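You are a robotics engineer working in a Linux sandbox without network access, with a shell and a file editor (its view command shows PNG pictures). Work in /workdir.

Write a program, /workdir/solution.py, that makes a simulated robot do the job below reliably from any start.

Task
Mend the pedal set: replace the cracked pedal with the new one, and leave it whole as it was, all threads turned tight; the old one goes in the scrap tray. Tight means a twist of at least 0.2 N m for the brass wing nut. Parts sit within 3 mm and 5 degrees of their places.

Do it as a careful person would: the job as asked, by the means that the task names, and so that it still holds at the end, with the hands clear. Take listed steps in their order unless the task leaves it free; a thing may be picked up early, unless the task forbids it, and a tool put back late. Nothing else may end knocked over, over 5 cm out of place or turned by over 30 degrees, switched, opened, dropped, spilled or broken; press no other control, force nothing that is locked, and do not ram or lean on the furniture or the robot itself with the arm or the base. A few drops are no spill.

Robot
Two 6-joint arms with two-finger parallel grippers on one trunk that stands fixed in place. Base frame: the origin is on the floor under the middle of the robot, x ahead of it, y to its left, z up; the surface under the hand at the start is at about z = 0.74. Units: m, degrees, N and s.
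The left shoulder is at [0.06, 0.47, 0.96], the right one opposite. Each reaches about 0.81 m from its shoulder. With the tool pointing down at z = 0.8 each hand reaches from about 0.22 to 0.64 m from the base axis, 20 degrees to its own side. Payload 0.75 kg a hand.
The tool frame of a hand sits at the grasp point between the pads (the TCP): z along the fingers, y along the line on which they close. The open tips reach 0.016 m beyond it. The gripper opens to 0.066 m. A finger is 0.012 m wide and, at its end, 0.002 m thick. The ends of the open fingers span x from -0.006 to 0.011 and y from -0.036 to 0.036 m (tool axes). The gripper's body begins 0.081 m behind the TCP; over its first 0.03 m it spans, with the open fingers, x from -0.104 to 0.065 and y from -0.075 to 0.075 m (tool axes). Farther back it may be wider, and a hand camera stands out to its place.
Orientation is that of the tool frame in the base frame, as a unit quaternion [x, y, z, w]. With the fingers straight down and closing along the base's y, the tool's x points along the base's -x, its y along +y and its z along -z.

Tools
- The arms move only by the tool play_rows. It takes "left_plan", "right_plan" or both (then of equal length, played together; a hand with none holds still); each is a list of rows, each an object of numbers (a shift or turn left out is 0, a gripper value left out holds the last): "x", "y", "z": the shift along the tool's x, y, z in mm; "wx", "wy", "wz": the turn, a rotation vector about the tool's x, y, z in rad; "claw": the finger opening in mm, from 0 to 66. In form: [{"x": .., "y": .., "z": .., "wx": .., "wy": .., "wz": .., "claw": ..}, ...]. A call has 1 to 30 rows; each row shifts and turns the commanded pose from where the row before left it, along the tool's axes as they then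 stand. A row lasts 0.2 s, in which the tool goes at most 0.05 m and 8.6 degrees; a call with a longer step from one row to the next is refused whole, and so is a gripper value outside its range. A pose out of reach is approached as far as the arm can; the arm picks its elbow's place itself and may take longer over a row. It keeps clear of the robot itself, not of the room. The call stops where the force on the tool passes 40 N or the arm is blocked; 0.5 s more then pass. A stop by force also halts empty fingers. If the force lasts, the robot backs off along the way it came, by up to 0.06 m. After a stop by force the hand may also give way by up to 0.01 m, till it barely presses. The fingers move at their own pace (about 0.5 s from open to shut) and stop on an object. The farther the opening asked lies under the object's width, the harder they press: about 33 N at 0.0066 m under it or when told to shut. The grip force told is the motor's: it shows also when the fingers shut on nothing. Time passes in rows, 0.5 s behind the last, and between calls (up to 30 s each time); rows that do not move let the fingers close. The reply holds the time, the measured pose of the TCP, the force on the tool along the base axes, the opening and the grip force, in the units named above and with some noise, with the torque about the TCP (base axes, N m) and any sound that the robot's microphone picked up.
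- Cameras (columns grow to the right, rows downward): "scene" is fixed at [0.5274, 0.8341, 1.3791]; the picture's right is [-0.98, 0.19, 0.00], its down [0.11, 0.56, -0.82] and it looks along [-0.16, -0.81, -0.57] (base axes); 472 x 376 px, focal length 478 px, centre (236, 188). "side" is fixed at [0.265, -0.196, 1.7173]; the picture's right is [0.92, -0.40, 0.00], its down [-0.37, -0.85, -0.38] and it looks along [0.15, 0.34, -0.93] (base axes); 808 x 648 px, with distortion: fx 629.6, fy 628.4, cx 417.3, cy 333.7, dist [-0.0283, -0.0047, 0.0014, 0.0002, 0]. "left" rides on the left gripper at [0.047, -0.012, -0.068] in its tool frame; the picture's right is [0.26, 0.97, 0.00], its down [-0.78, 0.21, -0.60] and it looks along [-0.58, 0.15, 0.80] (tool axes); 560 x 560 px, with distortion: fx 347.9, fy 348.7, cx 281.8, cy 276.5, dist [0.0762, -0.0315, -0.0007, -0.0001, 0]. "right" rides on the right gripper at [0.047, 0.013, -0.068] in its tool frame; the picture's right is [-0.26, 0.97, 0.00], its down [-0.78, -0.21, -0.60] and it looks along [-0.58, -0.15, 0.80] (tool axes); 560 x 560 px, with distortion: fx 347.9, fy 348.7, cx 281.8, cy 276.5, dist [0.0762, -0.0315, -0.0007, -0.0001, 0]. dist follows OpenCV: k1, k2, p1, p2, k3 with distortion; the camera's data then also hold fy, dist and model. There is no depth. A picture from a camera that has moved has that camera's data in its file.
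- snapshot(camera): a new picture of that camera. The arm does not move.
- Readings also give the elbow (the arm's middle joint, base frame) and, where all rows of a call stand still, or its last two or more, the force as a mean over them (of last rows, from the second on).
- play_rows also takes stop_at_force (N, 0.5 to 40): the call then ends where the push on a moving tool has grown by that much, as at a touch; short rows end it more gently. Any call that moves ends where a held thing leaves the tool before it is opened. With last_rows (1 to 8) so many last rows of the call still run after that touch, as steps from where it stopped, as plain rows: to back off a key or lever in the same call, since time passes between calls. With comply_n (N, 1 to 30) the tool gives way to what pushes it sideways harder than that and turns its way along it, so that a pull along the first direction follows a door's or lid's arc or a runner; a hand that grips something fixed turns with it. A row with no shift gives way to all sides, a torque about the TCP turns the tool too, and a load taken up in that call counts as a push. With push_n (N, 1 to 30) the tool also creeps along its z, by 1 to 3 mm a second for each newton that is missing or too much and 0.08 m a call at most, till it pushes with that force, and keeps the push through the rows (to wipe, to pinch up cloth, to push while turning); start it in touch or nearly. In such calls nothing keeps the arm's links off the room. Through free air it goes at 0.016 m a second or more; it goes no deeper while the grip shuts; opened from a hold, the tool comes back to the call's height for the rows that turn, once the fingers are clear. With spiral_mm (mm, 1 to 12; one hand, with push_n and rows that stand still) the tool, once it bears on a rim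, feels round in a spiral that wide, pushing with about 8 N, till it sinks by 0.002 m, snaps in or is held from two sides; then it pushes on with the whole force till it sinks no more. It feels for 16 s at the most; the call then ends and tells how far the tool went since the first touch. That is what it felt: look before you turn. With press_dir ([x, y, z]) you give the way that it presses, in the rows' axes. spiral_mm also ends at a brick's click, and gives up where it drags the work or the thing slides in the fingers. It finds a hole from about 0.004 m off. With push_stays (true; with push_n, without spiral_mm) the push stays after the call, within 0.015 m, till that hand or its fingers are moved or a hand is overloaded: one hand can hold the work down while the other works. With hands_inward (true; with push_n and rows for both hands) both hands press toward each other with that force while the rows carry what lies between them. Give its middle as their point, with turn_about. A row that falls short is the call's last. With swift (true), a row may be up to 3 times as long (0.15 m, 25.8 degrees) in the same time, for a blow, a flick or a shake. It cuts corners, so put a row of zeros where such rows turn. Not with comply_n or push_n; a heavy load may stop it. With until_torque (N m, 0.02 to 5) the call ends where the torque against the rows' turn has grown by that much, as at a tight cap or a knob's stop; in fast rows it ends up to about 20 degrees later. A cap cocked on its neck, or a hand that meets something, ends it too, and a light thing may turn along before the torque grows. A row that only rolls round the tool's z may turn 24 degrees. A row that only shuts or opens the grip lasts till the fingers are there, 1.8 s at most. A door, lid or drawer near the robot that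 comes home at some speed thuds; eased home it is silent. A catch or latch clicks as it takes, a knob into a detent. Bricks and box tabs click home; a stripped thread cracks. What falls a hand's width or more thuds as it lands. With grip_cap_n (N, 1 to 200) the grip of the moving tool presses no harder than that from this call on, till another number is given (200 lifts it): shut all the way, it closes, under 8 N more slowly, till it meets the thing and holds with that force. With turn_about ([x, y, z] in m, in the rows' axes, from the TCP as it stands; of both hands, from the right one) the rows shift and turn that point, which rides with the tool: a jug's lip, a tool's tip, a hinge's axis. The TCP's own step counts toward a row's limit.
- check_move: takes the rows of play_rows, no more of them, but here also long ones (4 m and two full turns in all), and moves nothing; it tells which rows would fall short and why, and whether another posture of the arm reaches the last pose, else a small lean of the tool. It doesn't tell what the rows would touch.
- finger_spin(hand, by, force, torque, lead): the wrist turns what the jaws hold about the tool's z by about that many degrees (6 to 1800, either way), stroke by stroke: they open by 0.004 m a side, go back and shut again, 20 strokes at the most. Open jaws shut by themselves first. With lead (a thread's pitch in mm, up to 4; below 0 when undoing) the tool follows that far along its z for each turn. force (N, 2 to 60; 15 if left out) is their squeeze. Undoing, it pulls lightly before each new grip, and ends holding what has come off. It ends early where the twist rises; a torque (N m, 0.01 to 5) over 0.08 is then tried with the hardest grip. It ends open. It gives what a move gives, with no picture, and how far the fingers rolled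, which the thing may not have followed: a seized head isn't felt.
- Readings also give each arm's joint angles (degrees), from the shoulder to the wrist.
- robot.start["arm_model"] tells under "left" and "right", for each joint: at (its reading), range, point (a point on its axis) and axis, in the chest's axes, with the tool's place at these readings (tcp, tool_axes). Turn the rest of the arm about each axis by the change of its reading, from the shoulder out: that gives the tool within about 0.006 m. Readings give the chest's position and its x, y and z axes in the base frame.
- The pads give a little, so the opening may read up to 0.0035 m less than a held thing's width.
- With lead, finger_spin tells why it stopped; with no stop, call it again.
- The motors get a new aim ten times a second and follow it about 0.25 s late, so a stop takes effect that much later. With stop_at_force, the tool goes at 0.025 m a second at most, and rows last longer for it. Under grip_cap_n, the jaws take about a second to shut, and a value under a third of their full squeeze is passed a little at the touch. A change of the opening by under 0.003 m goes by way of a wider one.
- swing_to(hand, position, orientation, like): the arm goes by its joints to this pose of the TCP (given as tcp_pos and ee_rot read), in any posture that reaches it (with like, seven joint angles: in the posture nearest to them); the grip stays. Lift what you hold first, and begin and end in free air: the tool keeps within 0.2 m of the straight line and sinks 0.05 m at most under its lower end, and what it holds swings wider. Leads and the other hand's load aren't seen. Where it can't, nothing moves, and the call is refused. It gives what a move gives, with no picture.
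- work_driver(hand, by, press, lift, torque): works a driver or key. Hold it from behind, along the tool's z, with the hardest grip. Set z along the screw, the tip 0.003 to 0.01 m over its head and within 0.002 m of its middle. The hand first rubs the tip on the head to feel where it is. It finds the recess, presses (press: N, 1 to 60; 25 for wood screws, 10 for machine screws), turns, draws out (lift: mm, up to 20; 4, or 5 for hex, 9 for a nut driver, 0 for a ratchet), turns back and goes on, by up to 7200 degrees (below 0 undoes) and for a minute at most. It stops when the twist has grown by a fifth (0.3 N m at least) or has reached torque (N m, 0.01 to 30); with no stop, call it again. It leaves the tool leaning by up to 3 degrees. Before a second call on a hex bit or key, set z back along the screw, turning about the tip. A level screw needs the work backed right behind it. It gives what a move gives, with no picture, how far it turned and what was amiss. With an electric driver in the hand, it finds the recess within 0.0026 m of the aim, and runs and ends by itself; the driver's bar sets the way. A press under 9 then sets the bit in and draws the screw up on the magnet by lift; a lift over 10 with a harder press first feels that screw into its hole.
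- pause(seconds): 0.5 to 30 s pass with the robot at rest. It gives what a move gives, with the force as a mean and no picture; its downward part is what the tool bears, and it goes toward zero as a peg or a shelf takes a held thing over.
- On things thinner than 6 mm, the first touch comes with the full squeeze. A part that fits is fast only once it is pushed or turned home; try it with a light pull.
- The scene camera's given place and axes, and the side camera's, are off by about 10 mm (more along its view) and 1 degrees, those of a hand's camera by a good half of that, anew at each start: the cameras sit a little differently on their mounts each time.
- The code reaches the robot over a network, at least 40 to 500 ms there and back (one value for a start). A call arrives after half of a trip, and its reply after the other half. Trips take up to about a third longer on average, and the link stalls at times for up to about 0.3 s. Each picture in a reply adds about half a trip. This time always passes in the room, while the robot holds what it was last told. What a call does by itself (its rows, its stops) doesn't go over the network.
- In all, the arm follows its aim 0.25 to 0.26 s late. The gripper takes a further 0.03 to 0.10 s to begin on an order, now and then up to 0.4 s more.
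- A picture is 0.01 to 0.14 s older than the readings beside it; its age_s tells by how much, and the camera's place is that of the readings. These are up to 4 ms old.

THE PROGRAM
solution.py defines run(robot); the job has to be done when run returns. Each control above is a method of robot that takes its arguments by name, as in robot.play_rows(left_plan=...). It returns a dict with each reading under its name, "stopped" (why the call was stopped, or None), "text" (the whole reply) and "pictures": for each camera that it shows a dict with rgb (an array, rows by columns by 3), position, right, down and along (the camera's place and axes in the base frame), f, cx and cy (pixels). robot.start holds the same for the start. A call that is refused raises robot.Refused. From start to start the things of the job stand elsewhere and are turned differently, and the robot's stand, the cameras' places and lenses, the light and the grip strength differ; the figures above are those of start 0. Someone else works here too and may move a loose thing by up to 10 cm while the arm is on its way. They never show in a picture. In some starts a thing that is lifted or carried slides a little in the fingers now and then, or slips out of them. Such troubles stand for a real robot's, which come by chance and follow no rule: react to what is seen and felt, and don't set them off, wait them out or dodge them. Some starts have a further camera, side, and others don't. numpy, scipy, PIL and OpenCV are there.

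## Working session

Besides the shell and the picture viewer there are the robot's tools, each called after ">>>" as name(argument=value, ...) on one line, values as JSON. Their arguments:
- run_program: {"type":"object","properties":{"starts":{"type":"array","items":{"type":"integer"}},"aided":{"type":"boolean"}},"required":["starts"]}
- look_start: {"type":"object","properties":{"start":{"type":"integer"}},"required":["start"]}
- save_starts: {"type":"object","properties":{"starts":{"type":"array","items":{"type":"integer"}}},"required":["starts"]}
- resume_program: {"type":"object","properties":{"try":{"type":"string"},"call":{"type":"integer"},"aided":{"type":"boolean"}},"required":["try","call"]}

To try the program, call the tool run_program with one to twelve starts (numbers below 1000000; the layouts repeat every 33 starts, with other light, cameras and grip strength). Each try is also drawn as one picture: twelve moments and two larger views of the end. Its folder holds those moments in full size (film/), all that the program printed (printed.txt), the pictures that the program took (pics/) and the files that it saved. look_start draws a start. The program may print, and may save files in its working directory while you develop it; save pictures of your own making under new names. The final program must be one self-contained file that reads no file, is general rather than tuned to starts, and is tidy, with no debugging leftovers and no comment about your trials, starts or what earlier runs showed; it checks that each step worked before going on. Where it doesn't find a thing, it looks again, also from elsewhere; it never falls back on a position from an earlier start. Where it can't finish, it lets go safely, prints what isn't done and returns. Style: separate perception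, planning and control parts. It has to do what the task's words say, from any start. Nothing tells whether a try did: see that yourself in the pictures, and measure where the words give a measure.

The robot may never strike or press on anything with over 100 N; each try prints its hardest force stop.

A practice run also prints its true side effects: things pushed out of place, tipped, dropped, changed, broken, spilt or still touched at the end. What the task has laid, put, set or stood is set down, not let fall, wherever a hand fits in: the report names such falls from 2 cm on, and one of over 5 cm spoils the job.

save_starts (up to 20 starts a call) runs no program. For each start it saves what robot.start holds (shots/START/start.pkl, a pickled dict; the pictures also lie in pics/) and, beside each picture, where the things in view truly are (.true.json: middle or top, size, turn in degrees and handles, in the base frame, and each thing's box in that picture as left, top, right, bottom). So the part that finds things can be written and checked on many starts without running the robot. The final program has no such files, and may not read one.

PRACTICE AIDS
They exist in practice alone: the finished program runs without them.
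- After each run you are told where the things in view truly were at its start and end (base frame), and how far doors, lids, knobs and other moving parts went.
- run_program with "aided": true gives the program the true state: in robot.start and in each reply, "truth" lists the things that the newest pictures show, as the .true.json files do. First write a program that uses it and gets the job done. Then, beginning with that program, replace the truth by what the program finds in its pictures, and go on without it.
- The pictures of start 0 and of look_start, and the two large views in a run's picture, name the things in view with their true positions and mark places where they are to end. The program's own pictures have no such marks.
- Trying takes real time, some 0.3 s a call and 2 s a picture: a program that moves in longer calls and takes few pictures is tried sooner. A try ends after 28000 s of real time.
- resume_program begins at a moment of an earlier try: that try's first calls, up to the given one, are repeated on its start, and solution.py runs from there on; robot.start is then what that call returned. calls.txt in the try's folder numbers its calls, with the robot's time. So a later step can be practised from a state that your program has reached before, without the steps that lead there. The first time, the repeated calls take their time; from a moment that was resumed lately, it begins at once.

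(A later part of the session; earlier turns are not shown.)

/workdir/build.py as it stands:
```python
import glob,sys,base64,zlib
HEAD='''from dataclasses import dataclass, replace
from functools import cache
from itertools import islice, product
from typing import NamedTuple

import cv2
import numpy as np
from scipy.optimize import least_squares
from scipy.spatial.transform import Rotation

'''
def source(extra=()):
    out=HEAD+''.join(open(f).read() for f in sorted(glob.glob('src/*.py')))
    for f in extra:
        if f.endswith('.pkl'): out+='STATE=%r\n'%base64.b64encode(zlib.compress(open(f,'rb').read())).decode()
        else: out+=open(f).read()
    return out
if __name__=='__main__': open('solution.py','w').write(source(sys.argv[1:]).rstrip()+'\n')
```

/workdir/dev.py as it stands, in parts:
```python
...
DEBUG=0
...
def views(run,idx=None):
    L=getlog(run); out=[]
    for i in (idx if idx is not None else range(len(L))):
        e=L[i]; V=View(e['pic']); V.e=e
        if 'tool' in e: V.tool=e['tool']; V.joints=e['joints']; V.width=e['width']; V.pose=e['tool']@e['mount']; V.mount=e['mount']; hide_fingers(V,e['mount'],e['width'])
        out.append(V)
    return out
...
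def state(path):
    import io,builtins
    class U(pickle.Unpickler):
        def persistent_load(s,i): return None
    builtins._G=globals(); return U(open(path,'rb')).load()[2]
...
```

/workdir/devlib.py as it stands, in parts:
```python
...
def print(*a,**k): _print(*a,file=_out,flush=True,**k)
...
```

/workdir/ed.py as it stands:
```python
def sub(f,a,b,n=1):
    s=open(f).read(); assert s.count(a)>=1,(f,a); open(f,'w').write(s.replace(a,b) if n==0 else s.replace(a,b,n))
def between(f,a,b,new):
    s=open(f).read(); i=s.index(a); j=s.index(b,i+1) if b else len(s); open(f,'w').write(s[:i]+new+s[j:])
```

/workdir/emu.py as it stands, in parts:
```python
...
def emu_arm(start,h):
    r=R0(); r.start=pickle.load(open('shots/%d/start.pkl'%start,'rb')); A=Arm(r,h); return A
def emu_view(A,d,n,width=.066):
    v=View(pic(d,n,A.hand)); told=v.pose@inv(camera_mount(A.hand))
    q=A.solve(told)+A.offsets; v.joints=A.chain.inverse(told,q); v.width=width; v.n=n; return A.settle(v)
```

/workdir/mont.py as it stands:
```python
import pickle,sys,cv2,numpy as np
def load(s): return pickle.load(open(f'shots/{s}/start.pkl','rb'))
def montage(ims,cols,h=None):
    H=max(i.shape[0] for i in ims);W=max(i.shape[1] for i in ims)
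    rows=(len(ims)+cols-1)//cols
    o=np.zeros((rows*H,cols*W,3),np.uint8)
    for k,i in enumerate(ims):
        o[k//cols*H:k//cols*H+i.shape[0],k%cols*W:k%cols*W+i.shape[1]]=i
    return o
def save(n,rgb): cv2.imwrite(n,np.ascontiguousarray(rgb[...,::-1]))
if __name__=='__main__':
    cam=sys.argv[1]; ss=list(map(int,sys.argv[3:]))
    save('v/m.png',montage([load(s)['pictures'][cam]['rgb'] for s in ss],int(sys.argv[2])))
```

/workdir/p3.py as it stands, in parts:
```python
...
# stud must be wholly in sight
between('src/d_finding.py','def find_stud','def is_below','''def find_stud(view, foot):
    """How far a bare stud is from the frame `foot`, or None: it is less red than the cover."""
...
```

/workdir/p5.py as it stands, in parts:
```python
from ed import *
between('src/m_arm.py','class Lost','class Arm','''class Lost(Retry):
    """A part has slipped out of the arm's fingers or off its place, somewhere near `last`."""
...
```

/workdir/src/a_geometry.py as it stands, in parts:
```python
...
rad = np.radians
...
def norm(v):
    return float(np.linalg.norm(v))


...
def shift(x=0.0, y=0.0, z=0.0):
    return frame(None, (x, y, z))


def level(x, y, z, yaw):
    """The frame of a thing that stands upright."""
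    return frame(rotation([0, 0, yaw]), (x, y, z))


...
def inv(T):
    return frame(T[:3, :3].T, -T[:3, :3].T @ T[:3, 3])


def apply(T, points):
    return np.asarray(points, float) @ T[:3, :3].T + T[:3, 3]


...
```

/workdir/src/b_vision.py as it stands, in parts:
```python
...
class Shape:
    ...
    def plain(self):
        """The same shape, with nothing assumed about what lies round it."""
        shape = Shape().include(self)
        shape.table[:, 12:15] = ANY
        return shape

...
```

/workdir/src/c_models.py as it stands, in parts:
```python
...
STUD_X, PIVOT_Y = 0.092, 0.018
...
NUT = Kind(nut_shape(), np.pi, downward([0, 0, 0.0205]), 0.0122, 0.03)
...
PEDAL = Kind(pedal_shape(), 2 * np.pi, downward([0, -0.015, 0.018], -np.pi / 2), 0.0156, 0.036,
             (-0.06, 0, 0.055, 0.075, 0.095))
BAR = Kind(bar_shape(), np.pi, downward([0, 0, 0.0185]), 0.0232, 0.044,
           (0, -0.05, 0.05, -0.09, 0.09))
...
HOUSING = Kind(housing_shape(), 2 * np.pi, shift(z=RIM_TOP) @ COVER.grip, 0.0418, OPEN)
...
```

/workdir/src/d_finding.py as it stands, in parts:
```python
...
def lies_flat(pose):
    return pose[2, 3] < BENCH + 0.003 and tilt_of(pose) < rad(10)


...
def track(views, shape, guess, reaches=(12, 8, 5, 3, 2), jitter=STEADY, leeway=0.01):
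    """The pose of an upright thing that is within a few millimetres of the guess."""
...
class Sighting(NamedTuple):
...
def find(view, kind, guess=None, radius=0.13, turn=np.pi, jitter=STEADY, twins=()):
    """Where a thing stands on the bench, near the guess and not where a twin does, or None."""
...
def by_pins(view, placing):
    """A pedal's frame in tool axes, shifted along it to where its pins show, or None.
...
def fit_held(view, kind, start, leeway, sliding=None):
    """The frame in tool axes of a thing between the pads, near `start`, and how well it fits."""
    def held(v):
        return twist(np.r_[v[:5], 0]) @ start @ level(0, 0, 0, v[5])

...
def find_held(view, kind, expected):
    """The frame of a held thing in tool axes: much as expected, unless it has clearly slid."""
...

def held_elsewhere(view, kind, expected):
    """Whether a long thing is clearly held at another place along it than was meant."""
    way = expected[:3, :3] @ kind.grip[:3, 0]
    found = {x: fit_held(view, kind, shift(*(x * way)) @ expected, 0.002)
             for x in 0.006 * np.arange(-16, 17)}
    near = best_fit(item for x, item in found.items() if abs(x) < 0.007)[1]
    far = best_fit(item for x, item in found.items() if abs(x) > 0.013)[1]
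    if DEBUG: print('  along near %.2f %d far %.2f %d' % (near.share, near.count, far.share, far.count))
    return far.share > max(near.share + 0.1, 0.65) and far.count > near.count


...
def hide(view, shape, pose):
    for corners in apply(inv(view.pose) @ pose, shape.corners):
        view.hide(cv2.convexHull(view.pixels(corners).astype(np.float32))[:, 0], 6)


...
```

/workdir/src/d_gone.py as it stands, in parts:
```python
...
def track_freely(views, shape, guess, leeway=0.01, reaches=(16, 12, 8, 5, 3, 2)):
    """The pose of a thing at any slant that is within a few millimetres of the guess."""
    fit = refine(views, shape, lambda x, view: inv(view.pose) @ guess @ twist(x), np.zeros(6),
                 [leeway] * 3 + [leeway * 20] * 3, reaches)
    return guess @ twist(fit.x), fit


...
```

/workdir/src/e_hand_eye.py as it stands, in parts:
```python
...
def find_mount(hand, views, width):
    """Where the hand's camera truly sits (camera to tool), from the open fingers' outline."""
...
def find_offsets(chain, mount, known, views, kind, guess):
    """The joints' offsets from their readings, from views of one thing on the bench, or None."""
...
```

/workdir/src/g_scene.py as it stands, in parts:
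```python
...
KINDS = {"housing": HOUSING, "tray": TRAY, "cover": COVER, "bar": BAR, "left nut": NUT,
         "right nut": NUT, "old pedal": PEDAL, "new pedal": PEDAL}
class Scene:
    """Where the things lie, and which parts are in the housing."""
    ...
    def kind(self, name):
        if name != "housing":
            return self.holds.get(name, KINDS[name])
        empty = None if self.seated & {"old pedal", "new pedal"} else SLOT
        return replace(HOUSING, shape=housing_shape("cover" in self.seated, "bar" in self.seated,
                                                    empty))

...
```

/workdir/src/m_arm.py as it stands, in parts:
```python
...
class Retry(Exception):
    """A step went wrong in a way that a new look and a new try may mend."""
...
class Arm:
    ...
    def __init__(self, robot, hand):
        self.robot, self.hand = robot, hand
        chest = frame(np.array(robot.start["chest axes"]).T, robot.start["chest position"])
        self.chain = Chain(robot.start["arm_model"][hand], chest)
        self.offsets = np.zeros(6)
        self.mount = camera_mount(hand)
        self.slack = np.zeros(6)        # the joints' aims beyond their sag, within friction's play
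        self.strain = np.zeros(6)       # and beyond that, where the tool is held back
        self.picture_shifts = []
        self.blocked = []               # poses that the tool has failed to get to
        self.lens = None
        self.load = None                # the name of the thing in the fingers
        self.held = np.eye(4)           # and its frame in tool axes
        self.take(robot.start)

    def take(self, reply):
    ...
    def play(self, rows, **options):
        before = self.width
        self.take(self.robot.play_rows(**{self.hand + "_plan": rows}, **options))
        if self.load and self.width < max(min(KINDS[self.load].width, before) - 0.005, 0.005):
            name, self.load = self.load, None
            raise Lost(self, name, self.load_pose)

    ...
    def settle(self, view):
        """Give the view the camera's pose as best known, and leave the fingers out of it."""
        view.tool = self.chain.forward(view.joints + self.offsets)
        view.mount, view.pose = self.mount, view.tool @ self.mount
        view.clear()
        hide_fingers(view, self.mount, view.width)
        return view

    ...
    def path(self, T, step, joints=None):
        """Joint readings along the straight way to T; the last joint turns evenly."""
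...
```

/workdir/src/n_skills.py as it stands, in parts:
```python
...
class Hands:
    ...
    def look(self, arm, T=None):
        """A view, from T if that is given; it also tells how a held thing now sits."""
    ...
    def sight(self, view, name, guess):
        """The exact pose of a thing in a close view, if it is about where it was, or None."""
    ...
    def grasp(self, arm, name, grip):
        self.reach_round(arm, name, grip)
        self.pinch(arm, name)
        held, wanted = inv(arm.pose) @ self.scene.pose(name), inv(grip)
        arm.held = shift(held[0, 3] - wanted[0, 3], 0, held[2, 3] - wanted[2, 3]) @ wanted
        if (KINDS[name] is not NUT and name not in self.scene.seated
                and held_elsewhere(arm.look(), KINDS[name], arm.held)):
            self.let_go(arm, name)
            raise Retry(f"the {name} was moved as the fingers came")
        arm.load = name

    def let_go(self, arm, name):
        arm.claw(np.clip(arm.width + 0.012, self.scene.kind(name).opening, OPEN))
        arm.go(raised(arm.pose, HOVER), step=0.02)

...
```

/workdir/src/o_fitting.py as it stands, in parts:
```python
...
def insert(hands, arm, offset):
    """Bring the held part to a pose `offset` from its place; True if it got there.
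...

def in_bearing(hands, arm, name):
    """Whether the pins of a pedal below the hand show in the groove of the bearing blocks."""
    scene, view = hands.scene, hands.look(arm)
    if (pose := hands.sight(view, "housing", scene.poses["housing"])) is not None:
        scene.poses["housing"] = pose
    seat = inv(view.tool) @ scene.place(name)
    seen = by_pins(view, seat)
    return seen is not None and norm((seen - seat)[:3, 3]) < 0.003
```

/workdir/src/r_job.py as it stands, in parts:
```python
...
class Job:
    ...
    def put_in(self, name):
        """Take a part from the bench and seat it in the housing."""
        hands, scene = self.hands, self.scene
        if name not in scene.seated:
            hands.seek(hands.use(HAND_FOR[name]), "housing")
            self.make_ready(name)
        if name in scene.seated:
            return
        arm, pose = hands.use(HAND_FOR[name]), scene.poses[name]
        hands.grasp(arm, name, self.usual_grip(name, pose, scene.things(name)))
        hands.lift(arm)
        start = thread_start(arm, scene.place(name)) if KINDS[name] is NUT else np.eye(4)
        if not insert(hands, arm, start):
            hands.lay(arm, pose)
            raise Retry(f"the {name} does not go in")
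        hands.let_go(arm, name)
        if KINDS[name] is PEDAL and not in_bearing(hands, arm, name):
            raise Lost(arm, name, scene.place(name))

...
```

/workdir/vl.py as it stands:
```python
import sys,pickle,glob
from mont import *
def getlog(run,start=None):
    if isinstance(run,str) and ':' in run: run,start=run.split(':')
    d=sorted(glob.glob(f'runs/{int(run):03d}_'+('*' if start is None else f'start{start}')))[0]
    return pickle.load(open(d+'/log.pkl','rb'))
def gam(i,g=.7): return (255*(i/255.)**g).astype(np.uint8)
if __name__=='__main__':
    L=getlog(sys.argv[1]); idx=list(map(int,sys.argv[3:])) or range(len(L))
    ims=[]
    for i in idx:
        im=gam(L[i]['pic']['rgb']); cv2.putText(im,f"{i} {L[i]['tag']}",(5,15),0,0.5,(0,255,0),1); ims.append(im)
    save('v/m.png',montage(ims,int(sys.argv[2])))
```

```bash
cd /workdir && cat emu.py; cat t58.py; cat t59.py; cat t60.py; cat mk.sh; ls; ls runs 2>/dev/null | tail
```

```text
from dev import *
import dev
class R0: pass
def pic(d,n,h):
    p=json.load(open('%s/pics/%03d_%s.json'%(d,n,h))); p['rgb']=np.ascontiguousarray(cv2.imread('%s/pics/%03d_%s.png'%(d,n,h))[...,::-1]); return p
def emu_arm(start,h):
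    r=R0(); r.start=pickle.load(open('shots/%d/start.pkl'%start,'rb')); A=Arm(r,h); return A
def emu_view(A,d,n,width=.066):
    v=View(pic(d,n,A.hand)); told=v.pose@inv(camera_mount(A.hand))
    q=A.solve(told)+A.offsets; v.joints=A.chain.inverse(told,q); v.width=width; v.n=n; return A.settle(v)
from emu import *
d='runs/044_start68'; A=emu_arm(68,'left')
V=[emu_view(A,d,n) for n in (7,9,11,16,18,21)]
A.mount,f=find_mount('left',V,.066); print('mount',f.x*1e3,f.share)
dev.DEBUG=1
r=find_offsets(A.chain,A.mount,A.offsets,[A.settle(v) for v in V],HOUSING,level(.437,.146,.74,rad(-125))); A.offsets=r[0]; print(np.degrees(A.offsets),r[1][:3,3])
S=Scene(); S.seated={'new pedal'}; K=S.kind('housing')
v=emu_view(A,d,628); s=find(v,K,level(.355,.02,.74,-np.pi/2)); H=s.pose; print('housing',H[:3,3]*1e3,np.degrees(yaw_of(H)))
v=emu_view(A,d,633,.044); s=find(v,BAR,level(.39,.36,.74,0),.05); print(s.pose[:3,3])
held=inv(BAR.grip); VT=[]
for n in (643,645,648,657,659,662,665,669,674,677,679,681,682,725,727,730,733,736,740,743,745,746):
    v=emu_view(A,d,n,.0229); print(n,end=' '); held=find_held(v,BAR,held); hide(v,BAR.shape,v.tool@held)
    if n>645:
        H2,fit=track([v],K.shape,H,(8,5,3,2)); print('     track %.2f %d'%(fit.share,fit.count),untwist(inv(H)@H2)[[0,1,5]]*1e3,fit.spread*1e3,'holes',(apply(inv(H2)@v.tool@held,[[-STUD_X,0,0],[STUD_X,0,0]])*1e3).round(1).ravel())
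        if n in(648,657,662,665,682,730): VT.append(draw(v,BAR.shape,inv(v.pose)@v.tool@held,draw(v,K.shape,inv(v.pose)@H2),col=(255,0,0)))
save('v/m.png',montage(VT,3)); print(STUD_X,PIVOT_Y,STUD_TOP)
from dev import *
import dev
rows=[]
def variant(f):
    s=Shape().include(BAR.shape); P=s.points; ring=(abs(abs(P[:,0])-STUD_X)<.004)&(abs(P[:,1])<.004); end=(abs(P[:,0])>.1055)&(abs(P[:,1])<.0115)
    s.keep(f(ring,end)); return replace(BAR,shape=s)
KS=[BAR,variant(lambda r,e:~e),variant(lambda r,e:~r)]
for d in sorted(glob.glob('runs/039_*')+glob.glob('runs/042_*')):
    run='%d:%s'%(int(d[5:8]),d.split('start')[1]); L=getlog(run)
    idx=[i for i,e in enumerate(L) if e['tag']=='take_off_bar']
    if len(idx)<2: continue
    J=state(d+'/state_6.pkl'); S=J.scene
    v0,v1=views(run,idx[:2]); H=track([v0],S.kind('housing').shape,S.poses['housing'],(20,12,8,5,3,2))[0]
    P=H@S.seat('bar'); exp=inv(BAR.grip)
    if (inv(v1.tool)@P)[0,0]*exp[0,0]<0: P=P@HALF_TURN
    r=[]
    for K in KS:
        T,f=fit_held(v1,K,exp,.003); T,f=fit_held(v1,K,T,.003); r.append(T[0,3]*1e3)
    Q,f=track_freely([v0],BAR.shape.plain(),P,.001,(12,8,5,3,2))
    print(run,np.array(r).round(1),'hover %.2f %d'%(f.share,f.count),untwist(inv(P)@Q)*1e3); rows.append(r)
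print(np.median(rows,0),np.std(rows,0))
from emu import *
d='runs/044_start68'; A=emu_arm(68,'left')
for first in ((),(4,)):
  V=[emu_view(A,d,n) for n in (7,9,11,16,18,21)]
  A.mount,f=find_mount('left',V,.066)
  r=find_offsets(A.chain,A.mount,np.zeros(6),[A.settle(v) for v in V],HOUSING,level(.437,.146,.74,rad(-125))); A.offsets=r[0]; break
dev.DEBUG=1
S=Scene(); S.seated={'new pedal'}; K=S.kind('housing')
v=emu_view(A,d,628); H=find(v,K,level(.355,.02,.74,-np.pi/2)).pose
for o,h,g,seq in ((630,633,643,(645,648,657,659,662)),(761,764,772,(774,776,779,788,790,794))):
    P0=find(emu_view(A,d,o),BAR,level(.39,.36,.74,0),.05).pose; v=emu_view(A,d,h,.044); P=find(v,BAR,P0,.02,rad(12)).pose; P=find(v,BAR,P,.02,rad(12)).pose
    print('overview',P0[:2,3]*1e3,'hover',P[:2,3]*1e3, 'free', untwist(inv(P)@track_freely([v],BAR.shape.plain(),P,.003)[0])*1e3)
    v=emu_view(A,d,g,.0229); h0=inv(v.tool)@P; w=inv(BAR.grip); print('held',h0[:3,3]*1e3,w[:3,3]*1e3); held=shift(h0[0,3]-w[0,3],0,h0[2,3]-w[2,3])@w
    find_held(v,BAR,held)
    for n in seq:
        v=emu_view(A,d,n,.0229); print(n,end=' '); held=find_held(v,BAR,held)
        if v.tool[1,3]<.1: print('       holes',(apply(inv(H)@v.tool@held,[[-STUD_X,0,0],[STUD_X,0,0]])*1e3).round(1).ravel())
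S.seated={'bar','old pedal'}; K=S.kind('housing')
v=emu_view(A,d,478,.044); H2,f=track([v],K.shape,H,(20,12,8,5,3,2)); print(f.share,H2[:2,3])
v=emu_view(A,d,489,.0229); h0=inv(v.tool)@H2@S.seat('bar'); print(h0[:3,3]*1e3); find_held(v,BAR,shift(h0[0,3]-w[0,3],0,h0[2,3]-w[2,3])@w)
#!/bin/bash
# mk.sh "python settings" [state.pkl]
echo "$1" > cfg.py; python3 build.py devlib.py $2 cfg.py e.py; python3 -m pyflakes solution.py 2>/dev/null | grep -v "redefin\|imported" | head
a0.out
a1.out
a2.out
build.py
cfg.py
close.pkl
ctl.py
dev.py
devlib.py
dry.out
dry.py
dry2.out
dry2.py
dry3.py
dry3a.out
dry3b.out
e.py
e2.py
e3.py
ed.py
emu.py
fall.py
final.py
final_v1.py
final_v2.py
fing.py
fing2.py
fing3.py
fm.pkl
fr.npy
fr.py
g.npy
g1.pkl
g1.py
g2.pkl
g2.py
g3.py
g4.pkl
g4.py
geo.py
inhand.pkl
mk.sh
mk3.sh
mont.py
nom.pkl
p1.py
p2.py
p3.py
p4.py
p5.py
pics
pv.py
reach.py
runs
shots
solution.py
src
src_bak3
src_bak4
src_bak5
src_bak6
src_bak7
src_bak8
src_bak9
start0
t1.py
t10.py
t11.py
t12.py
t13.py
t14.py
t15.py
t16.py
t17.py
t18.py
t19.py
t2.py
t20.py
t21.py
t22.py
t23.py
t24.py
t25.py
t26.py
t27.py
t28.py
t29.py
t3.py
t30.py
t31.py
t32.py
t33.py
t34.py
t35.py
t36.py
t37.py
t38.py
t39.py
t4.py
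t40.py
t41.py
t42.py
t43.py
t44.py
t45.py
t46.py
t47.py
t48.py
t49.py
t5.py
t50.py
t51.py
t52.py
t53.py
t54.py
t55.py
t56.py
t57.py
t58.py
t59.py
t6.py
t60.py
t7.py
t8.py
t9.py
tab.py
tr.sh
v
vc.py
vis.py
vl.py
vv.py
x28.py
xl.py
xlib.py
044_start67
044_start68
044_start69
044_start70
044_start71
044_start72
044_start73
044_start74
044_start75
044_start76
```

```bash
cd /workdir && time python3 t60.py 2>&1 | cut -c1-220; cat src/g_scene.py
```

```text
overview [389.509 360.609] hover [389.852 359.574] free [ 2.612  0.782 -3.259 29.82  -0.625 -2.175]
held [ 0.617  1.042 18.817] [ 0.   0.  18.5]
  held firm 0.84 56 [-0.224  0.174  2.704 -2.452 -9.995  1.92 ] slid 1.00 70 [ -3.585   0.287   3.629  -2.597 -14.427   2.725] SLID
645   held firm 0.76 51 [-0.109  0.022  0.955 -0.112 -2.447 -2.614] slid 0.94 66 [ -4.245   0.318   4.025  -2.762 -14.749   3.395] SLID
648   held firm 0.99 69 [-0.028  0.235 -0.062 -2.657  0.089  0.385] slid 0.97 68 [-2.324  0.259  0.263 -2.128  7.227 -1.404] 
       holes [ 92.5  18.5 102.  -91.5  18.6 102.3]
657   held firm 0.97 67 [ -0.162   0.159   0.114  -2.34  -11.112  -1.15 ] slid 0.97 68 [ -1.946   0.196   0.125  -1.478 -14.882  -1.311] 
       holes [ 93.2  18.9  82.6 -90.8  18.7  82.9]
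659   held firm 0.97 68 [-0.13   0.1   -0.202 -1.836 -9.049 -3.166] slid 0.97 68 [  0.643   0.122  -0.302  -1.449 -19.276  -1.249] 
       holes [ 93.7  18.8  82.5 -90.3  18.9  82.9]
662   held firm 0.88 60 [ 0.051 -0.149 -2.845  1.091 -0.832 -3.656] slid 0.97 68 [ -0.196   0.107  -0.552  -1.523 -19.918   3.829] 
       holes [ 94.9  20.9  86.5 -89.1  20.6  84.2]
overview [395.603 359.59 ] hover [395.491 359.193] free [ 2.691  0.931 -3.25  39.251 -0.482 -1.779]
held [ 0.646  0.362 19.302] [ 0.   0.  18.5]
  held firm 0.82 54 [-0.065 -0.005  0.652  0.67   4.079  7.388] slid 1.00 69 [ -3.361   0.343   4.45   -4.311 -12.17   15.962] SLID
774   held firm 0.76 50 [-0.071 -0.014  0.68   0.696  2.983  6.595] slid 0.94 65 [-6.699  0.385  5.279 -3.829 -6.38  13.556] SLID
776   held firm 0.94 65 [ 0.004  0.269  0.067 -2.426 -0.07   2.369] slid 0.94 65 [ 0.047  0.269  0.058 -2.417 -0.229  2.381] 
779   held firm 0.96 66 [ 0.037  0.172 -0.227 -1.775  0.229 -0.832] slid 0.99 68 [ 1.869  0.171 -0.416 -1.994 -5.501  0.856] 
       holes [ 98.5  20.8 100.1 -85.5  22.9 100.9]
788   held firm 0.96 66 [-0.009  0.111 -0.039 -1.464 -2.895 -2.067] slid 0.99 68 [  2.656   0.118  -0.349  -1.477 -15.08    0.813] 
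       holes [ 98.2  19.4  82.2 -85.8  20.3  82.8]
790   held firm 0.96 68 [-0.027  0.073 -0.082 -1.052 -4.462 -2.746] slid 0.97 68 [  1.456   0.08   -0.3    -0.872 -13.571  -0.725] 
       holes [ 99.4  20.8  82.2 -84.6  21.5  82.4]
794   held firm 0.94 67 [-0.058  0.003 -0.664 -0.889 -8.374 -4.563] slid 0.96 68 [ -0.9     0.032  -0.596  -0.513 -12.097  -4.34 ] 
       holes [100.7  21.7  83.3 -83.3  22.4  82.3]
0.5 [0.358 0.017]
[-14.493   1.205  71.559]
  held firm 0.82 66 [-0.073  0.34   3.267 -7.444 -3.234  8.035] slid 0.86 66 [ 9.639 -0.064 -5.955  1.517 32.292 -2.321] 
# ======================================================================================
# Perception: what is known of the scene
# ======================================================================================

KINDS = {"housing": HOUSING, "tray": TRAY, "cover": COVER, "bar": BAR, "left nut": NUT,
         "right nut": NUT, "old pedal": PEDAL, "new pedal": PEDAL}


class Scene:
    """Where the things lie, and which parts are in the housing."""

    def __init__(self):
        self.bench = BenchMap()
        self.poses = {}
        self.seated = {"left nut", "right nut", "cover", "bar", "old pedal"}
        self.askew = {}                 # a seated part's frame in that of its place
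        self.holds = {}                 # for a part that is to be held in another way than usual

    def seat(self, name):
        """The place of a part in the housing's frame."""
        if KINDS[name] is PEDAL:
            return shift(SLOT, 0, PEDAL_SEAT)
        return {"left nut": shift(-STUD_X, PIVOT_Y, COVER_TOP),
                "right nut": shift(STUD_X, PIVOT_Y, COVER_TOP),
                "cover": shift(0, 0, RIM_TOP), "bar": shift(0, PIVOT_Y, BAR_SEAT)}[name]

    def place(self, name):
        return self.poses["housing"] @ self.seat(name)

    def pose(self, name):
        if name in self.seated:
            return self.place(name) @ self.askew.get(name, np.eye(4))
        return self.poses[name]

    def twins(self, name):
        """The poses of the things that look like this one."""
        poses = [self.pose(other) for other in {*self.poses, *self.seated}
                 if other != name and KINDS[other] is KINDS[name]]
        if KINDS[name] is PEDAL:
            poses += [self.poses["housing"] @ shift(x, 0, PEDAL_SEAT) for x in SLOTS if x != SLOT]
        return poses

    def forget(self, name):
        self.poses.pop(name, None)
        self.askew.pop(name, None)
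        self.seated.discard(name)

    def note_fallen(self, name, pose):
        """Note that a part lies flat on the bench, back in its place, or in some other way."""
        self.forget(name)
        off, kind = inv(self.place(name)) @ pose, KINDS[name]
        if kind is NUT and norm(off[:2, 3]) < 0.003 and tilt_of(off) < rad(12):
            self.seated.add(name)
            self.askew[name] = level(0, 0, np.clip(off[2, 3], 0, THREAD), yaw_of(off))
        elif (norm(off[:3, 3]) < 0.003 and tilt_of(off) < rad(2)
              and abs(wrap(yaw_of(off), kind.period)) < rad(4)):
            self.seated.add(name)
        else:
            self.poses[name] = upright(pose) if lies_flat(pose) else pose
            self.bench.claim(kind.shape, pose)

    def in_tray(self, name):
        points = apply(inv(self.poses["tray"]) @ self.pose(name), KINDS[name].shape.points)
        return (abs(points[:, :2]) < TRAY.shape.solids[0][1, :2] + 0.002).all()

    def kind(self, name):
        if name != "housing":
            return self.holds.get(name, KINDS[name])
        empty = None if self.seated & {"old pedal", "new pedal"} else SLOT
        return replace(HOUSING, shape=housing_shape("cover" in self.seated, "bar" in self.seated,
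                                                    empty))

    def things(self, *but):
        return [(self.kind(name).shape, pose) for name, pose in self.poses.items()
                if name not in but]


real	0m7.366s
user	0m6.825s
sys	0m0.572s
```

```bash
cd /workdir && cat dev.py ed.py; grep -n "^BAR\|^COVER\|^STUD\|^RIM\|^HOVER\|_SEAT\b.*=\|_TOP\b.*=" src/c_models.py; grep -n "def track_freely" -A22 src/d_gone.py; grep -n "arm.held\b.*=\|arm.load = " src/*.py | grep -v DEBUG
```

```text
import build,pickle,glob,json
DEBUG=0
exec(compile(build.source(),'src','exec'))
from mont import load,montage,save
from vl import getlog,gam
np.set_printoptions(precision=3,suppress=True,linewidth=200)
def chain_of(st,h): return Chain(st['arm_model'][h],frame(np.array(st['chest axes']).T,st['chest position']))
def draw(V,S,T,im=None,z=1,col=(0,255,0),org=(0,0),nrm=0):
    if im is None: im=cv2.resize(gam(V.rgb),None,fx=z,fy=z,interpolation=cv2.INTER_CUBIC)
    P,uv,n,t=S.outline(V,T); f=lambda a:tuple(np.round(((a-org+.5)*z-.5)*8).astype(int).tolist())
    for a,b in zip(uv,n):
        cv2.circle(im,f(a),8,col,-1,cv2.LINE_AA,3)
        if nrm: cv2.line(im,f(a),f(a+nrm*b),(255,0,0),1,cv2.LINE_AA,3)
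    return im
def truthT(truth,name='housing cover'):
    t=[t for t in truth if t['name']==name][0]; return level(*t['centre'][:2],.74,rad(t['yaw']))
def views(run,idx=None):
    L=getlog(run); out=[]
    for i in (idx if idx is not None else range(len(L))):
        e=L[i]; V=View(e['pic']); V.e=e
        if 'tool' in e: V.tool=e['tool']; V.joints=e['joints']; V.width=e['width']; V.pose=e['tool']@e['mount']; V.mount=e['mount']; hide_fingers(V,e['mount'],e['width'])
        out.append(V)
    return out
def ortho(V,T,xr,yr,z,res=.00025,grid=.01,mask=False):
    xs=np.arange(xr[0],xr[1],res)+res/2; ys=np.arange(yr[1],yr[0],-res)-res/2
    X,Y=np.meshgrid(xs,ys); uv=V.project(apply(T,np.stack([X,Y,np.full_like(X,z)],-1))).astype(np.float32)
    im=cv2.remap(gam(V.rgb),uv,None,cv2.INTER_CUBIC)
    if grid:
        for x in np.arange(np.ceil(xr[0]/grid),xr[1]/grid):
            for y in np.arange(np.ceil(yr[0]/grid),yr[1]/grid):
                p=(int((x*grid-xr[0])/res),int((yr[1]-y*grid)/res)); cv2.circle(im,p,2 if x%5==0 and y%5==0 else 1,(255,0,0) if x==0 or y==0 else (0,255,0),-1)
    return im
def state(path):
    import io,builtins
    class U(pickle.Unpickler):
        def persistent_load(s,i): return None
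    builtins._G=globals(); return U(open(path,'rb')).load()[2]
def fit_shape(make,p0,obs,prior=.002,reaches=(8,5,3,2,2),pp=(.006,.006,1e-5,1e-5,1e-5,.03),jit=(.0004,.0015),fixed=()):
    """obs: list of (views, T). returns params, poses"""
    names=list(p0); p=np.array([p0[n] for n in names],float); Ts=[T for _,T in obs]; n=len(p); VV=[(g,v) for g,(vs,_) in enumerate(obs) for v in vs]
    x=np.r_[p,np.zeros(6*len(obs)+6*len(VV))]; x0=x.copy(); W=1/np.r_[[1e-6 if k in fixed else prior for k in names],np.tile(pp,len(obs)),np.tile(np.repeat(jit,3),len(VV))]**2
    for reach in reaches:
      for sc in (reach/2,reach/4):
        S=make(**dict(zip(names,x[:n]))); D=[]
        for e in np.eye(n):
            t=make(**dict(zip(names,x[:n]+1e-8*e))).table; D.append((t[:,:3]-S.table[:,:3])/1e-8 if len(t)==len(S.table) else 0*S.table[:,:3])
        S.table=np.c_[S.table,np.hstack(D)]; Hm=np.diag(W); g=W*(x0-x); sh=[]; TT=[]
        for k,(gi,v) in enumerate(VV):
            a=n+6*gi; b=n+6*len(obs)+6*k; T=twist(x[b:b+6])@inv(v.pose)@Ts[gi]@twist(x[a:a+6]); TT.append(T)
            P,uv,nr,rows=S.outline(v,T); off,st=v.edges(uv,nr,reach,rows[:,12:15]);
            s=st/(1+(off/sc)**2); pk=np.arange(len(P)),s.argmax(1); gap=off[pk]; w=s[pk]/max(sc,.6)**2; sh.append(((abs(gap)<1.2)&(st[pk]>0)).mean())
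            C=apply(T,P); sl=nr*v.focal/C[:,2:]; sl=np.c_[sl,-(sl*C[:,:2]).sum(1)/C[:,2]]; so=sl@T[:3,:3]
            J=np.c_[(rows[:,18:].reshape(len(P),n,3)*so[:,None]).sum(2),so,np.cross(P,so),sl,np.cross(C,sl)]; c=np.r_[np.arange(n),a+np.arange(6),b+np.arange(6)]
            Hm[np.ix_(c,c)]+=J.T@(J*w[:,None]); g[c]+=J.T@(w*gap)
        x=x+np.linalg.solve(Hm,g)
    sd=np.sqrt(np.diag(np.linalg.inv(Hm)))
    print(' '.join('%s=%.2f(%.2f)'%(k,a*1e3,b*1e3) for k,a,b in zip(names,x,sd))); print('shares',np.array(sh))
    return dict(zip(names,x[:n])),[Ts[g]@twist(x[n+6*g:n+6*g+6]) for g in range(len(obs))],[(v,T) for (_,v),T in zip(VV,TT)]
def sheet(S,VT,cols=3,size=520,name='v/m.png'):
    ims=[]
    for v,T in VT:
        uv=S.outline(v,T)[1]; c=(uv.min(0)+uv.max(0))/2; r=max((uv.max(0)-uv.min(0)).max()/2+10,30); z=size/(2*r); o=c-r
        im=cv2.warpAffine(gam(v.rgb),np.array([[z,0,(.5-o[0])*z-.5],[0,z,(.5-o[1])*z-.5]]),(size,size),flags=cv2.INTER_CUBIC); ims.append(draw(v,S,T,im,z,org=o))
    save(name,montage(ims,cols))
def sub(f,a,b,n=1):
    s=open(f).read(); assert s.count(a)>=1,(f,a); open(f,'w').write(s.replace(a,b) if n==0 else s.replace(a,b,n))
def between(f,a,b,new):
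    s=open(f).read(); i=s.index(a); j=s.index(b,i+1) if b else len(s); open(f,'w').write(s[:i]+new+s[j:])
15:PEDAL_SEAT, BAR_SEAT, RIM_TOP, COVER_TOP = 0.029, 0.044, 0.056, 0.072
16:STUD_TOP, HANDLE_TOP = 0.086, 0.0944
17:STUD_X, PIVOT_Y = 0.092, 0.018
185:            shape.box([left, front, 0], [right, back, RIM_TOP], "t", crease=True, bevel=0.0005)
187:        shape.box([left, -0.05, 0], [right, 0.0525, RIM_TOP], "t", crease=True, bevel=0.0005)
212:BAR = Kind(bar_shape(), np.pi, downward([0, 0, 0.0185]), 0.0232, 0.044,
214:COVER = Kind(cover_shape(), 2 * np.pi, downward([0, 0, 0.036]), 0.0418, OPEN, (0, -0.025, 0.025))
60:def track_freely(views, shape, guess, leeway=0.01, reaches=(16, 12, 8, 5, 3, 2)):
61-    """The pose of a thing at any slant that is within a few millimetres of the guess."""
62-    fit = refine(views, shape, lambda x, view: inv(view.pose) @ guess @ twist(x), np.zeros(6),
63-                 [leeway] * 3 + [leeway * 20] * 3, reaches)
64-    return guess @ twist(fit.x), fit
65-
66-
67-def varied(poses, kind, alike):
68-    """Those of the poses that lie in line with fewer than `alike` earlier ones."""
69-    taken = []
70-    for pose in poses:
71-        offs = (np.cross((inv(other) @ pose)[:3, 3], kind.grip[:3, 0]) for other in taken)
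72-        if sum(norm(off) < kind.width for off in offs) < alike:
73-            taken.append(pose)
74-            yield pose
75-
76-
77-def rough_poses(views, kind, near, radius):
78-    """Poses within the radius of `near` that put a part's outline close to edges, best first."""
79-    shape, step = kind.shape.plain(), 0.004 if kind is NUT else 0.011
80-    corners = shape.corners.reshape(-1, 3)
81-    middle = (corners.min(0) + corners.max(0)) / 2
82-    centre = np.r_[apply(near, middle)[:2], BENCH]
src/n_skills.py:41:            arm.held = find_held(view, self.scene.kind(arm.load), arm.held)
src/n_skills.py:282:        arm.held = shift(held[0, 3] - wanted[0, 3], 0, held[2, 3] - wanted[2, 3]) @ wanted
src/n_skills.py:287:        arm.load = name
src/n_skills.py:355:            arm.held = inv(arm.pose) @ find_dragged(arm.look(), HOUSING, arm.load_pose)
src/o_fitting.py:71:                   @ inv(pivot) @ inv(arm.held) for side in (0, 1, -1, 0)], step=0.0006)
src/p_threads.py:64:            arm.load, arm.held = name, inv(grip)
src/r_job.py:309:            arm.load = None
```

```bash
cd /workdir && python3 - <<'EOF'
from ed import *
sub('src/d_finding.py','''def held_elsewhere(''','''def seeming_shift(view, kind, held):
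    """By how much a thing whose frame in tool axes is known seems to lie elsewhere in the view."""
    seen, fit = fit_held(view, kind, fit_held(view, kind, held, 0.003)[0], 0.003)
    off = (seen - held)[:3, 3] * [1, 0, 1]
    if DEBUG: print('  seeming %.2f %d' % (fit.share, fit.count), off * 1e3)
    return shift(*off) if fit.share > 0.6 and abs(off).max() < 0.007 else np.eye(4)


def held_elsewhere(''')
sub('src/m_arm.py','''        self.take(robot.start)
''','''        self.skew = np.eye(4)           # from that frame to where the pictures put it
        self.take(robot.start)
''')
sub('src/m_arm.py','''        self.load = None
        self.play([{"claw"''','''        self.load, self.skew = None, np.eye(4)
        self.play([{"claw"''')
sub('src/n_skills.py','''            arm.held = find_held(view, self.scene.kind(arm.load), arm.held)
            hide(view, KINDS[arm.load].shape, view.tool @ arm.held)
''','''            seen = find_held(view, self.scene.kind(arm.load), arm.skew @ arm.held)
            arm.held = inv(arm.skew) @ seen
            hide(view, KINDS[arm.load].shape, view.tool @ seen)
''')
sub('src/n_skills.py','''        if (KINDS[name] is not NUT and name not in self.scene.seated
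                and held_elsewhere(arm.look(), KINDS[name], arm.held)):
            self.let_go(arm, name)
            raise Retry(f"the {name} was moved as the fingers came")
''','''        if KINDS[name] is not NUT and name not in self.scene.seated:
            view = arm.look()
            if held_elsewhere(view, KINDS[name], arm.held):
                self.let_go(arm, name)
                raise Retry(f"the {name} was moved as the fingers came")
            if KINDS[name] is BAR and lies_flat(self.scene.poses[name]):
                arm.skew = seeming_shift(view, BAR, arm.held)
''')
between('src/o_fitting.py','def in_bearing(',None,'''def is_home(hands, arm, name):
    """Whether the bar below the hand shows in its place, or a pedal's pins in their groove."""
    scene, view = hands.scene, hands.look(arm)
    if (pose := hands.sight(view, "housing", scene.poses["housing"])) is not None:
        scene.poses["housing"] = pose
    place = scene.place(name)
    if KINDS[name] is BAR:
        seen, fit = track_freely([view], BAR.shape.plain(), place, 0.001, (12, 8, 5, 3, 2))
        if DEBUG: print('  bar home %.2f %d' % (fit.share, fit.count), fit.x * 1e3)
        return fit.share > 0.55 and norm((seen - place)[:3, 3]) < 0.006
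    seat = inv(view.tool) @ place
    seen = by_pins(view, seat)
    return seen is not None and norm((seen - seat)[:3, 3]) < 0.003
''')
sub('src/r_job.py','if KINDS[name] is PEDAL and not in_bearing(hands, arm, name):','if KINDS[name] in (PEDAL, BAR) and not is_home(hands, arm, name):')
EOF
cat > t61.py <<'EOF'
from emu import *
d='runs/044_start68'; A=emu_arm(68,'left')
V=[emu_view(A,d,n) for n in (7,9,11,16,18,21)]
A.mount,f=find_mount('left',V,.066)
r=find_offsets(A.chain,A.mount,np.zeros(6),[A.settle(v) for v in V],HOUSING,level(.437,.146,.74,rad(-125))); A.offsets=r[0]
dev.DEBUG=1
S=Scene(); S.seated={'new pedal'}; K=S.kind('housing')
v=emu_view(A,d,628); H=find(v,K,level(.355,.02,.74,-np.pi/2)).pose
nums=sorted(int(f.split('/')[-1][:3]) for f in glob.glob(d+'/pics/???_left.png'))
for o,h,g,last in ((630,633,643,750),(761,764,772,900)):
    P0=find(emu_view(A,d,o),BAR,level(.39,.36,.74,0),.05).pose; v=emu_view(A,d,h,.044); P=find(v,BAR,P0,.02,rad(12)).pose; P=find(v,BAR,P,.02,rad(12)).pose
    v=emu_view(A,d,g,.0229); h0=inv(v.tool)@P; w=inv(BAR.grip); held=shift(h0[0,3]-w[0,3],0,h0[2,3]-w[2,3])@w
    sk=seeming_shift(v,BAR,held)
    for n in [n for n in nums if g<n<last][:24]:
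        v=emu_view(A,d,n,.0229); dev.DEBUG=0; seen=find_held(v,BAR,sk@held); sh=fit_held(v,BAR,seen,.0003)[1].share; dev.DEBUG=1; held=inv(sk)@seen
        print(n,'%.2f'%sh,held[:3,3]*1e3,'holes',(apply(inv(H)@v.tool@held,[[-STUD_X,0,0],[STUD_X,0,0]])*1e3).round(1).ravel())
EOF
python3 t61.py 2>&1 | cut -c1-200; grep -n "arm.load\b" src/p_threads.py; grep -n "skew\|\.claw(\|\.play(" src/*.py | grep -v askew | cut -c1-150
```

```text
  seeming 0.99 69 [-4.819  0.     3.874]
645 0.94 [ 0.373  0.386 19.194] holes [-331.4  -67.8   95.7 -334.6  116.1   97.1]
648 0.97 [ 0.254  0.691 19.097] holes [ 96.6  18.5 106.2 -87.4  18.4 105.5]
657 0.97 [-0.188  0.914 19.088] holes [ 97.2  18.9  86.8 -86.8  18.6  86.4]
659 0.97 [-0.539  1.082 18.928] holes [ 97.7  18.8  86.6 -86.3  18.7  86.5]
662 0.97 [-0.922  1.207 18.414] holes [ 98.5  20.1  87.3 -85.5  20.7  86.5]
665 0.96 [-1.144  1.279 15.481] holes [ 98.7  19.9  87.2 -85.3  20.6  87.1]
669 0.94 [2.701 1.246 3.233] holes [ 98.   17.   87.9 -86.   18.9  88.7]
674 0.94 [2.505 1.214 2.681] holes [ 97.9  17.8  87.4 -86.1  19.2  88.1]
677 0.90 [2.276 1.178 2.507] holes [ 97.2  18.5  87.9 -86.8  19.6  88.2]
679 0.92 [2.147 1.154 2.375] holes [ 97.6  17.   97.4 -86.4  18.3  97. ]
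681 0.93 [2.056 1.139 2.318] holes [ 97.5  17.2 106.6 -86.5  18.5 106.4]
682 0.93 [1.976 1.133 2.314] holes [ 97.7  17.2 108.1 -86.3  18.5 107.8]
725 0.88 [2.223 1.086 1.368] holes [ 93.8  20.1  86.6 -90.1  18.5  83.6]
727 0.86 [2.529 1.1   1.332] holes [ 94.3  20.2  86.1 -89.6  18.6  80.9]
730 0.91 [4.418 1.025 0.867] holes [ 96.   20.4  87.5 -87.6  18.5  75.5]
733 0.83 [ 7.719  0.907 -0.753] holes [100.6  20.1  87.2 -83.   19.4  74.9]
736 0.85 [ 6.241  0.98  -0.812] holes [ 99.   17.3  86.7 -84.4  18.5  71.2]
740 0.97 [ 3.262  0.695 -2.07 ] holes [100.4  18.5  87.2 -83.4  19.2  78. ]
743 0.95 [ 6.292  0.475 -3.462] holes [105.   21.1  96.5 -78.8  20.9  87.9]
745 0.95 [ 6.286  0.318 -3.492] holes [104.8  21.4 100.4 -79.1  21.1  99.7]
746 0.95 [ 6.287  0.204 -3.504] holes [104.9  21.5 100.4 -79.1  21.3  99.7]
  seeming 0.99 67 [-5.647  0.     4.812]
774 0.93 [ 0.429  0.475 19.803] holes [-337.9  -62.9   94.2 -327.9  120.8   94.1]
776 0.94 [ 0.311  0.779 19.735] holes [-337.7  -61.8  102.9 -327.   121.8  104.6]
779 0.97 [ 0.282  0.996 19.521] holes [104.9  20.7 104.9 -79.1  23.  105.9]
788 0.97 [ 0.167  1.149 19.445] holes [104.5  19.3  87.  -79.4  20.4  87.9]
790 0.96 [ 0.021  1.257 19.326] holes [105.7  20.7  87.  -78.3  21.5  87.7]
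794 0.94 [-0.247  1.303 18.612] holes [106.9  21.6  88.2 -77.1  22.4  87.6]
797 0.94 [-0.449  1.336 18.152] holes [107.1  21.8  88.3 -76.9  22.5  87.6]
800 0.96 [-0.6    1.425 16.47 ] holes [105.3  20.   87.5 -78.7  21.5  87.7]
803 0.97 [-0.518  1.344  6.896] holes [105.1  20.1  88.3 -78.9  21.4  88.5]
806 0.96 [-0.215  1.331  6.536] holes [100.9  18.2  87.9 -83.1  18.3  90.2]
808 0.97 [-0.062  1.31   6.646] holes [101.2  17.9  98.4 -82.8  17.5  98.6]
810 0.97 [0.016 1.29  6.667] holes [101.   17.7 107.1 -83.   17.2 106.9]
811 0.97 [0.048 1.278 6.698] holes [101.2  17.8 107.4 -82.8  17.2 106.9]
841 0.97 [-0.006  1.267  6.474] holes [104.9  22.5  88.9 -79.1  23.9  88.5]
843 0.97 [-0.072  1.262  6.39 ] holes [104.8  22.4  88.8 -79.2  23.8  88.3]
846 0.97 [-0.13   1.346  5.157] holes [105.2  20.4  88.5 -78.8  22.7  88.5]
849 0.96 [-0.266  1.387  4.653] holes [106.3  21.3  88.7 -77.7  23.   88. ]
852 0.15 [-0.23   1.708  0.585] holes [103.4  18.3  75.9 -80.6  17.8  78.3]
860 0.25 [-0.247  1.846  1.283] holes [108.4  19.5  62.4 -75.5  23.7  59.1]
862 0.31 [-0.31   1.548  1.851] holes [106.2  19.1  64.4 -77.8  22.5  66.1]
864 0.34 [-0.372  1.126  3.814] holes [108.   20.2  73.5 -76.   21.7  74.7]
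866 0.26 [-0.411  0.982  5.314] holes [109.2  21.7  85.  -74.8  23.2  84.6]
868 0.29 [-0.43   0.994  7.914] holes [108.1  22.6  90.3 -75.9  24.6  92.3]
871 0.18 [-0.458  0.862  8.148] holes [107.6  20.5  99.4 -76.4  22.6 101.2]
64:            arm.load, arm.held = name, inv(grip)
src/m_arm.py:40:        self.skew = np.eye(4)           # from that frame to where the pictures put it
src/m_arm.py:76:        self.load, self.skew = None, np.eye(4)
src/m_arm.py:77:        self.play([{"claw": 1000 * width}])
src/m_arm.py:178:            self.play(rows[k:k + 30])
src/m_arm.py:229:        self.play([{"wz": angle / count}] * count)
src/n_skills.py:37:                arm.claw(OPEN)
src/n_skills.py:41:            seen = find_held(view, self.scene.kind(arm.load), arm.skew @ arm.held)
src/n_skills.py:42:            arm.held = inv(arm.skew) @ seen
src/n_skills.py:231:            arm.claw(min(width, OPEN))
src/n_skills.py:248:        arm.claw(self.scene.kind(name).opening)
src/n_skills.py:270:        arm.claw(0)
src/n_skills.py:290:                arm.skew = seeming_shift(view, BAR, arm.held)
src/n_skills.py:294:        arm.claw(np.clip(arm.width + 0.012, self.scene.kind(name).opening, OPEN))
src/n_skills.py:374:        arm.claw(np.clip(arm.width, 0.012, OPEN))
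src/p_threads.py:33:    arm.claw(PAST_WINGS)
src/p_threads.py:75:        arm.play([{"wz": rad(2)}, {}, {}, {}])
src/p_threads.py:95:        arm.play([{"wz": np.pi / 30}] * 30, until_torque=0.15)
src/r_job.py:311:            arm.claw(min(arm.width + 0.015, OPEN))
```

```bash
cd /workdir && cat > t62.py <<'EOF'
from dev import *
import dev
from multiprocessing import Pool
def one(d):
    out=[]
    run='%d:%s'%(int(d[5:8]),d.split('start')[1]); L=getlog(run)
    idx=[i for i,e in enumerate(L) if e['tag']=='take_off_bar']
    if len(idx)<2: return ''
    J=state(d+'/state_6.pkl'); S=J.scene
    v0,=views(run,idx[:1]); H=track([v0],S.kind('housing').shape,S.poses['housing'],(20,12,8,5,3,2))[0]
    P=H@S.seat('bar'); s=run+' '
    for off in ((0,0,0),(0,0,-.012),(0,.012,-.012),(.008,0,-.012),(-.008,0,-.012),(0,0,-.042)):
        G=P@shift(*off); Q,f=track_freely([v0],BAR.shape.plain(),G,.001,(12,8,5,3,2)); e=norm((Q-G)[:3,3])
        s+=' | %.2f %4.1f %s'%(f.share,e*1e3,'HOME' if f.share>.55 and e<.006 else '-')
    return s
with Pool(6) as p: print('\n'.join(p.map(one,sorted(glob.glob('runs/039_*')+glob.glob('runs/042_*')))))
EOF
python3 t62.py 2>&1 | tail -30; python3 - <<'EOF'
import sys; sys.path.insert(0,'/workdir')
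from dev import *
L=getlog('42:'+sorted(glob.glob('runs/042_*'))[0].split('start')[1])
print([(i,e['tag'],round(e.get('width',0),4)) for i,e in enumerate(L) if 'bar' in e['tag']]); print(L[40].keys())
EOF
```

```text
39:33  | 0.95  1.2 HOME | 0.99  6.6 - | 0.34  1.0 - | 0.97  6.4 - | 0.81  6.1 - | 0.40  0.1 -
39:34  | 0.99  1.0 HOME | 0.77  5.0 HOME | 0.32  0.5 - | 0.91  5.4 HOME | 0.76  4.9 HOME | 0.41  0.4 -
39:35  | 0.99  0.3 HOME | 0.82  5.4 HOME | 0.33  0.6 - | 0.93  5.6 HOME | 0.78  5.2 HOME | 0.42  1.0 -
39:36  | 0.96  0.8 HOME | 0.80  4.6 HOME | 0.30  0.9 - | 0.92  5.1 HOME | 0.73  4.4 HOME | 0.41  0.6 -
39:37  | 0.98  0.5 HOME | 0.78  5.0 HOME | 0.29  0.9 - | 0.89  5.1 HOME | 0.71  4.7 HOME | 0.41  0.3 -
39:38  | 0.98  0.8 HOME | 0.47  2.5 - | 0.27  1.3 - | 0.60  2.4 HOME | 0.41  1.4 - | 0.40  0.7 -
39:39  | 0.99  0.5 HOME | 0.61  5.1 HOME | 0.30  0.5 - | 0.71  4.5 HOME | 0.34  4.4 - | 0.39  0.2 -
39:40  | 1.00  1.0 HOME | 0.85  5.7 HOME | 0.25  0.6 - | 0.91  5.8 HOME | 0.74  5.4 HOME | 0.40  0.3 -
39:41  | 1.00  0.9 HOME | 0.46  2.1 - | 0.32  1.2 - | 0.54  1.9 - | 0.40  1.2 - | 0.39  0.4 -
39:42  | 0.99  1.1 HOME | 0.85  5.0 HOME | 0.36  0.3 - | 0.93  5.1 HOME | 0.79  4.7 HOME | 0.29  0.7 -
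39:43  | 0.98  1.9 HOME | 0.43  2.0 - | 0.29  0.9 - | 0.57  1.8 HOME | 0.40  1.2 - | 0.38  0.2 -
39:44  | 0.98  0.4 HOME | 0.56  3.2 HOME | 0.35  3.0 - | 0.41  2.5 - | 0.56  2.7 HOME | 0.38  0.9 -
42:117  | 0.98  0.4 HOME | 0.84  4.7 HOME | 0.34  0.3 - | 0.93  5.0 HOME | 0.82  4.7 HOME | 0.40  0.5 -
42:150  | 0.99  1.0 HOME | 0.84  4.9 HOME | 0.33  0.6 - | 0.97  5.2 HOME | 0.81  4.8 HOME | 0.38  0.7 -
42:57  | 1.00  1.6 HOME | 0.82  5.3 HOME | 0.21  0.6 - | 0.95  5.5 HOME | 0.79  5.2 HOME | 0.33  0.7 -
42:58  | 0.99  0.8 HOME | 0.74  5.2 HOME | 0.33  0.4 - | 0.93  5.6 HOME | 0.72  5.1 HOME | 0.34  0.3 -
42:59  | 0.96  1.5 HOME | 0.78  4.9 HOME | 0.32  0.3 - | 0.89  4.9 HOME | 0.76  4.7 HOME | 0.34  0.5 -
42:60  | 0.98  1.2 HOME | 0.58  3.8 HOME | 0.27  1.9 - | 0.48  3.0 - | 0.67  3.7 HOME | 0.39  0.4 -
42:61  | 1.00  0.8 HOME | 0.77  5.9 HOME | 0.30  0.7 - | 0.84  6.3 - | 0.71  5.8 HOME | 0.40  0.3 -
42:62  | 0.97  0.4 HOME | 0.74  5.8 HOME | 0.31  0.4 - | 0.83  5.6 HOME | 0.35  4.0 - | 0.40  0.6 -
42:63  | 0.99  0.7 HOME | 0.47  2.3 - | 0.30  0.8 - | 0.57  2.1 HOME | 0.41  1.3 - | 0.39  0.1 -
42:64  | 1.00  0.5 HOME | 0.54  5.1 - | 0.35  1.1 - | 0.62  3.5 HOME | 0.41  3.1 - | 0.40  0.7 -
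42:65  | 0.99  1.0 HOME | 0.86  4.8 HOME | 0.25  2.8 - | 0.82  4.5 HOME | 0.94  4.8 HOME | 0.42  1.7 -
42:84  | 0.98  0.5 HOME | 0.64  4.6 HOME | 0.34  0.3 - | 0.64  4.1 HOME | 0.41  3.8 - | 0.40  0.3 -
[(61, 'take_off_bar', 0.0441), (62, 'take_off_bar', 0.0229), (63, 'take_off_bar', 0.0229), (82, 'put_in_bar', 0.0658), (83, 'put_in_bar', 0.0658), (84, 'put_in_bar', 0.044), (85, 'put_in_bar', 0.0228), (86, 'put_in_bar', 0.0228), (87, 'put_in_bar', 0.0228), (88, 'put_in_bar', 0.0228), (89, 'put_in_bar', 0.0228)]
dict_keys(['tag', 'cam', 'pic', 'n', 'truth', 'r', 'joints', 'width', 'offsets', 'mount', 'tool'])
```

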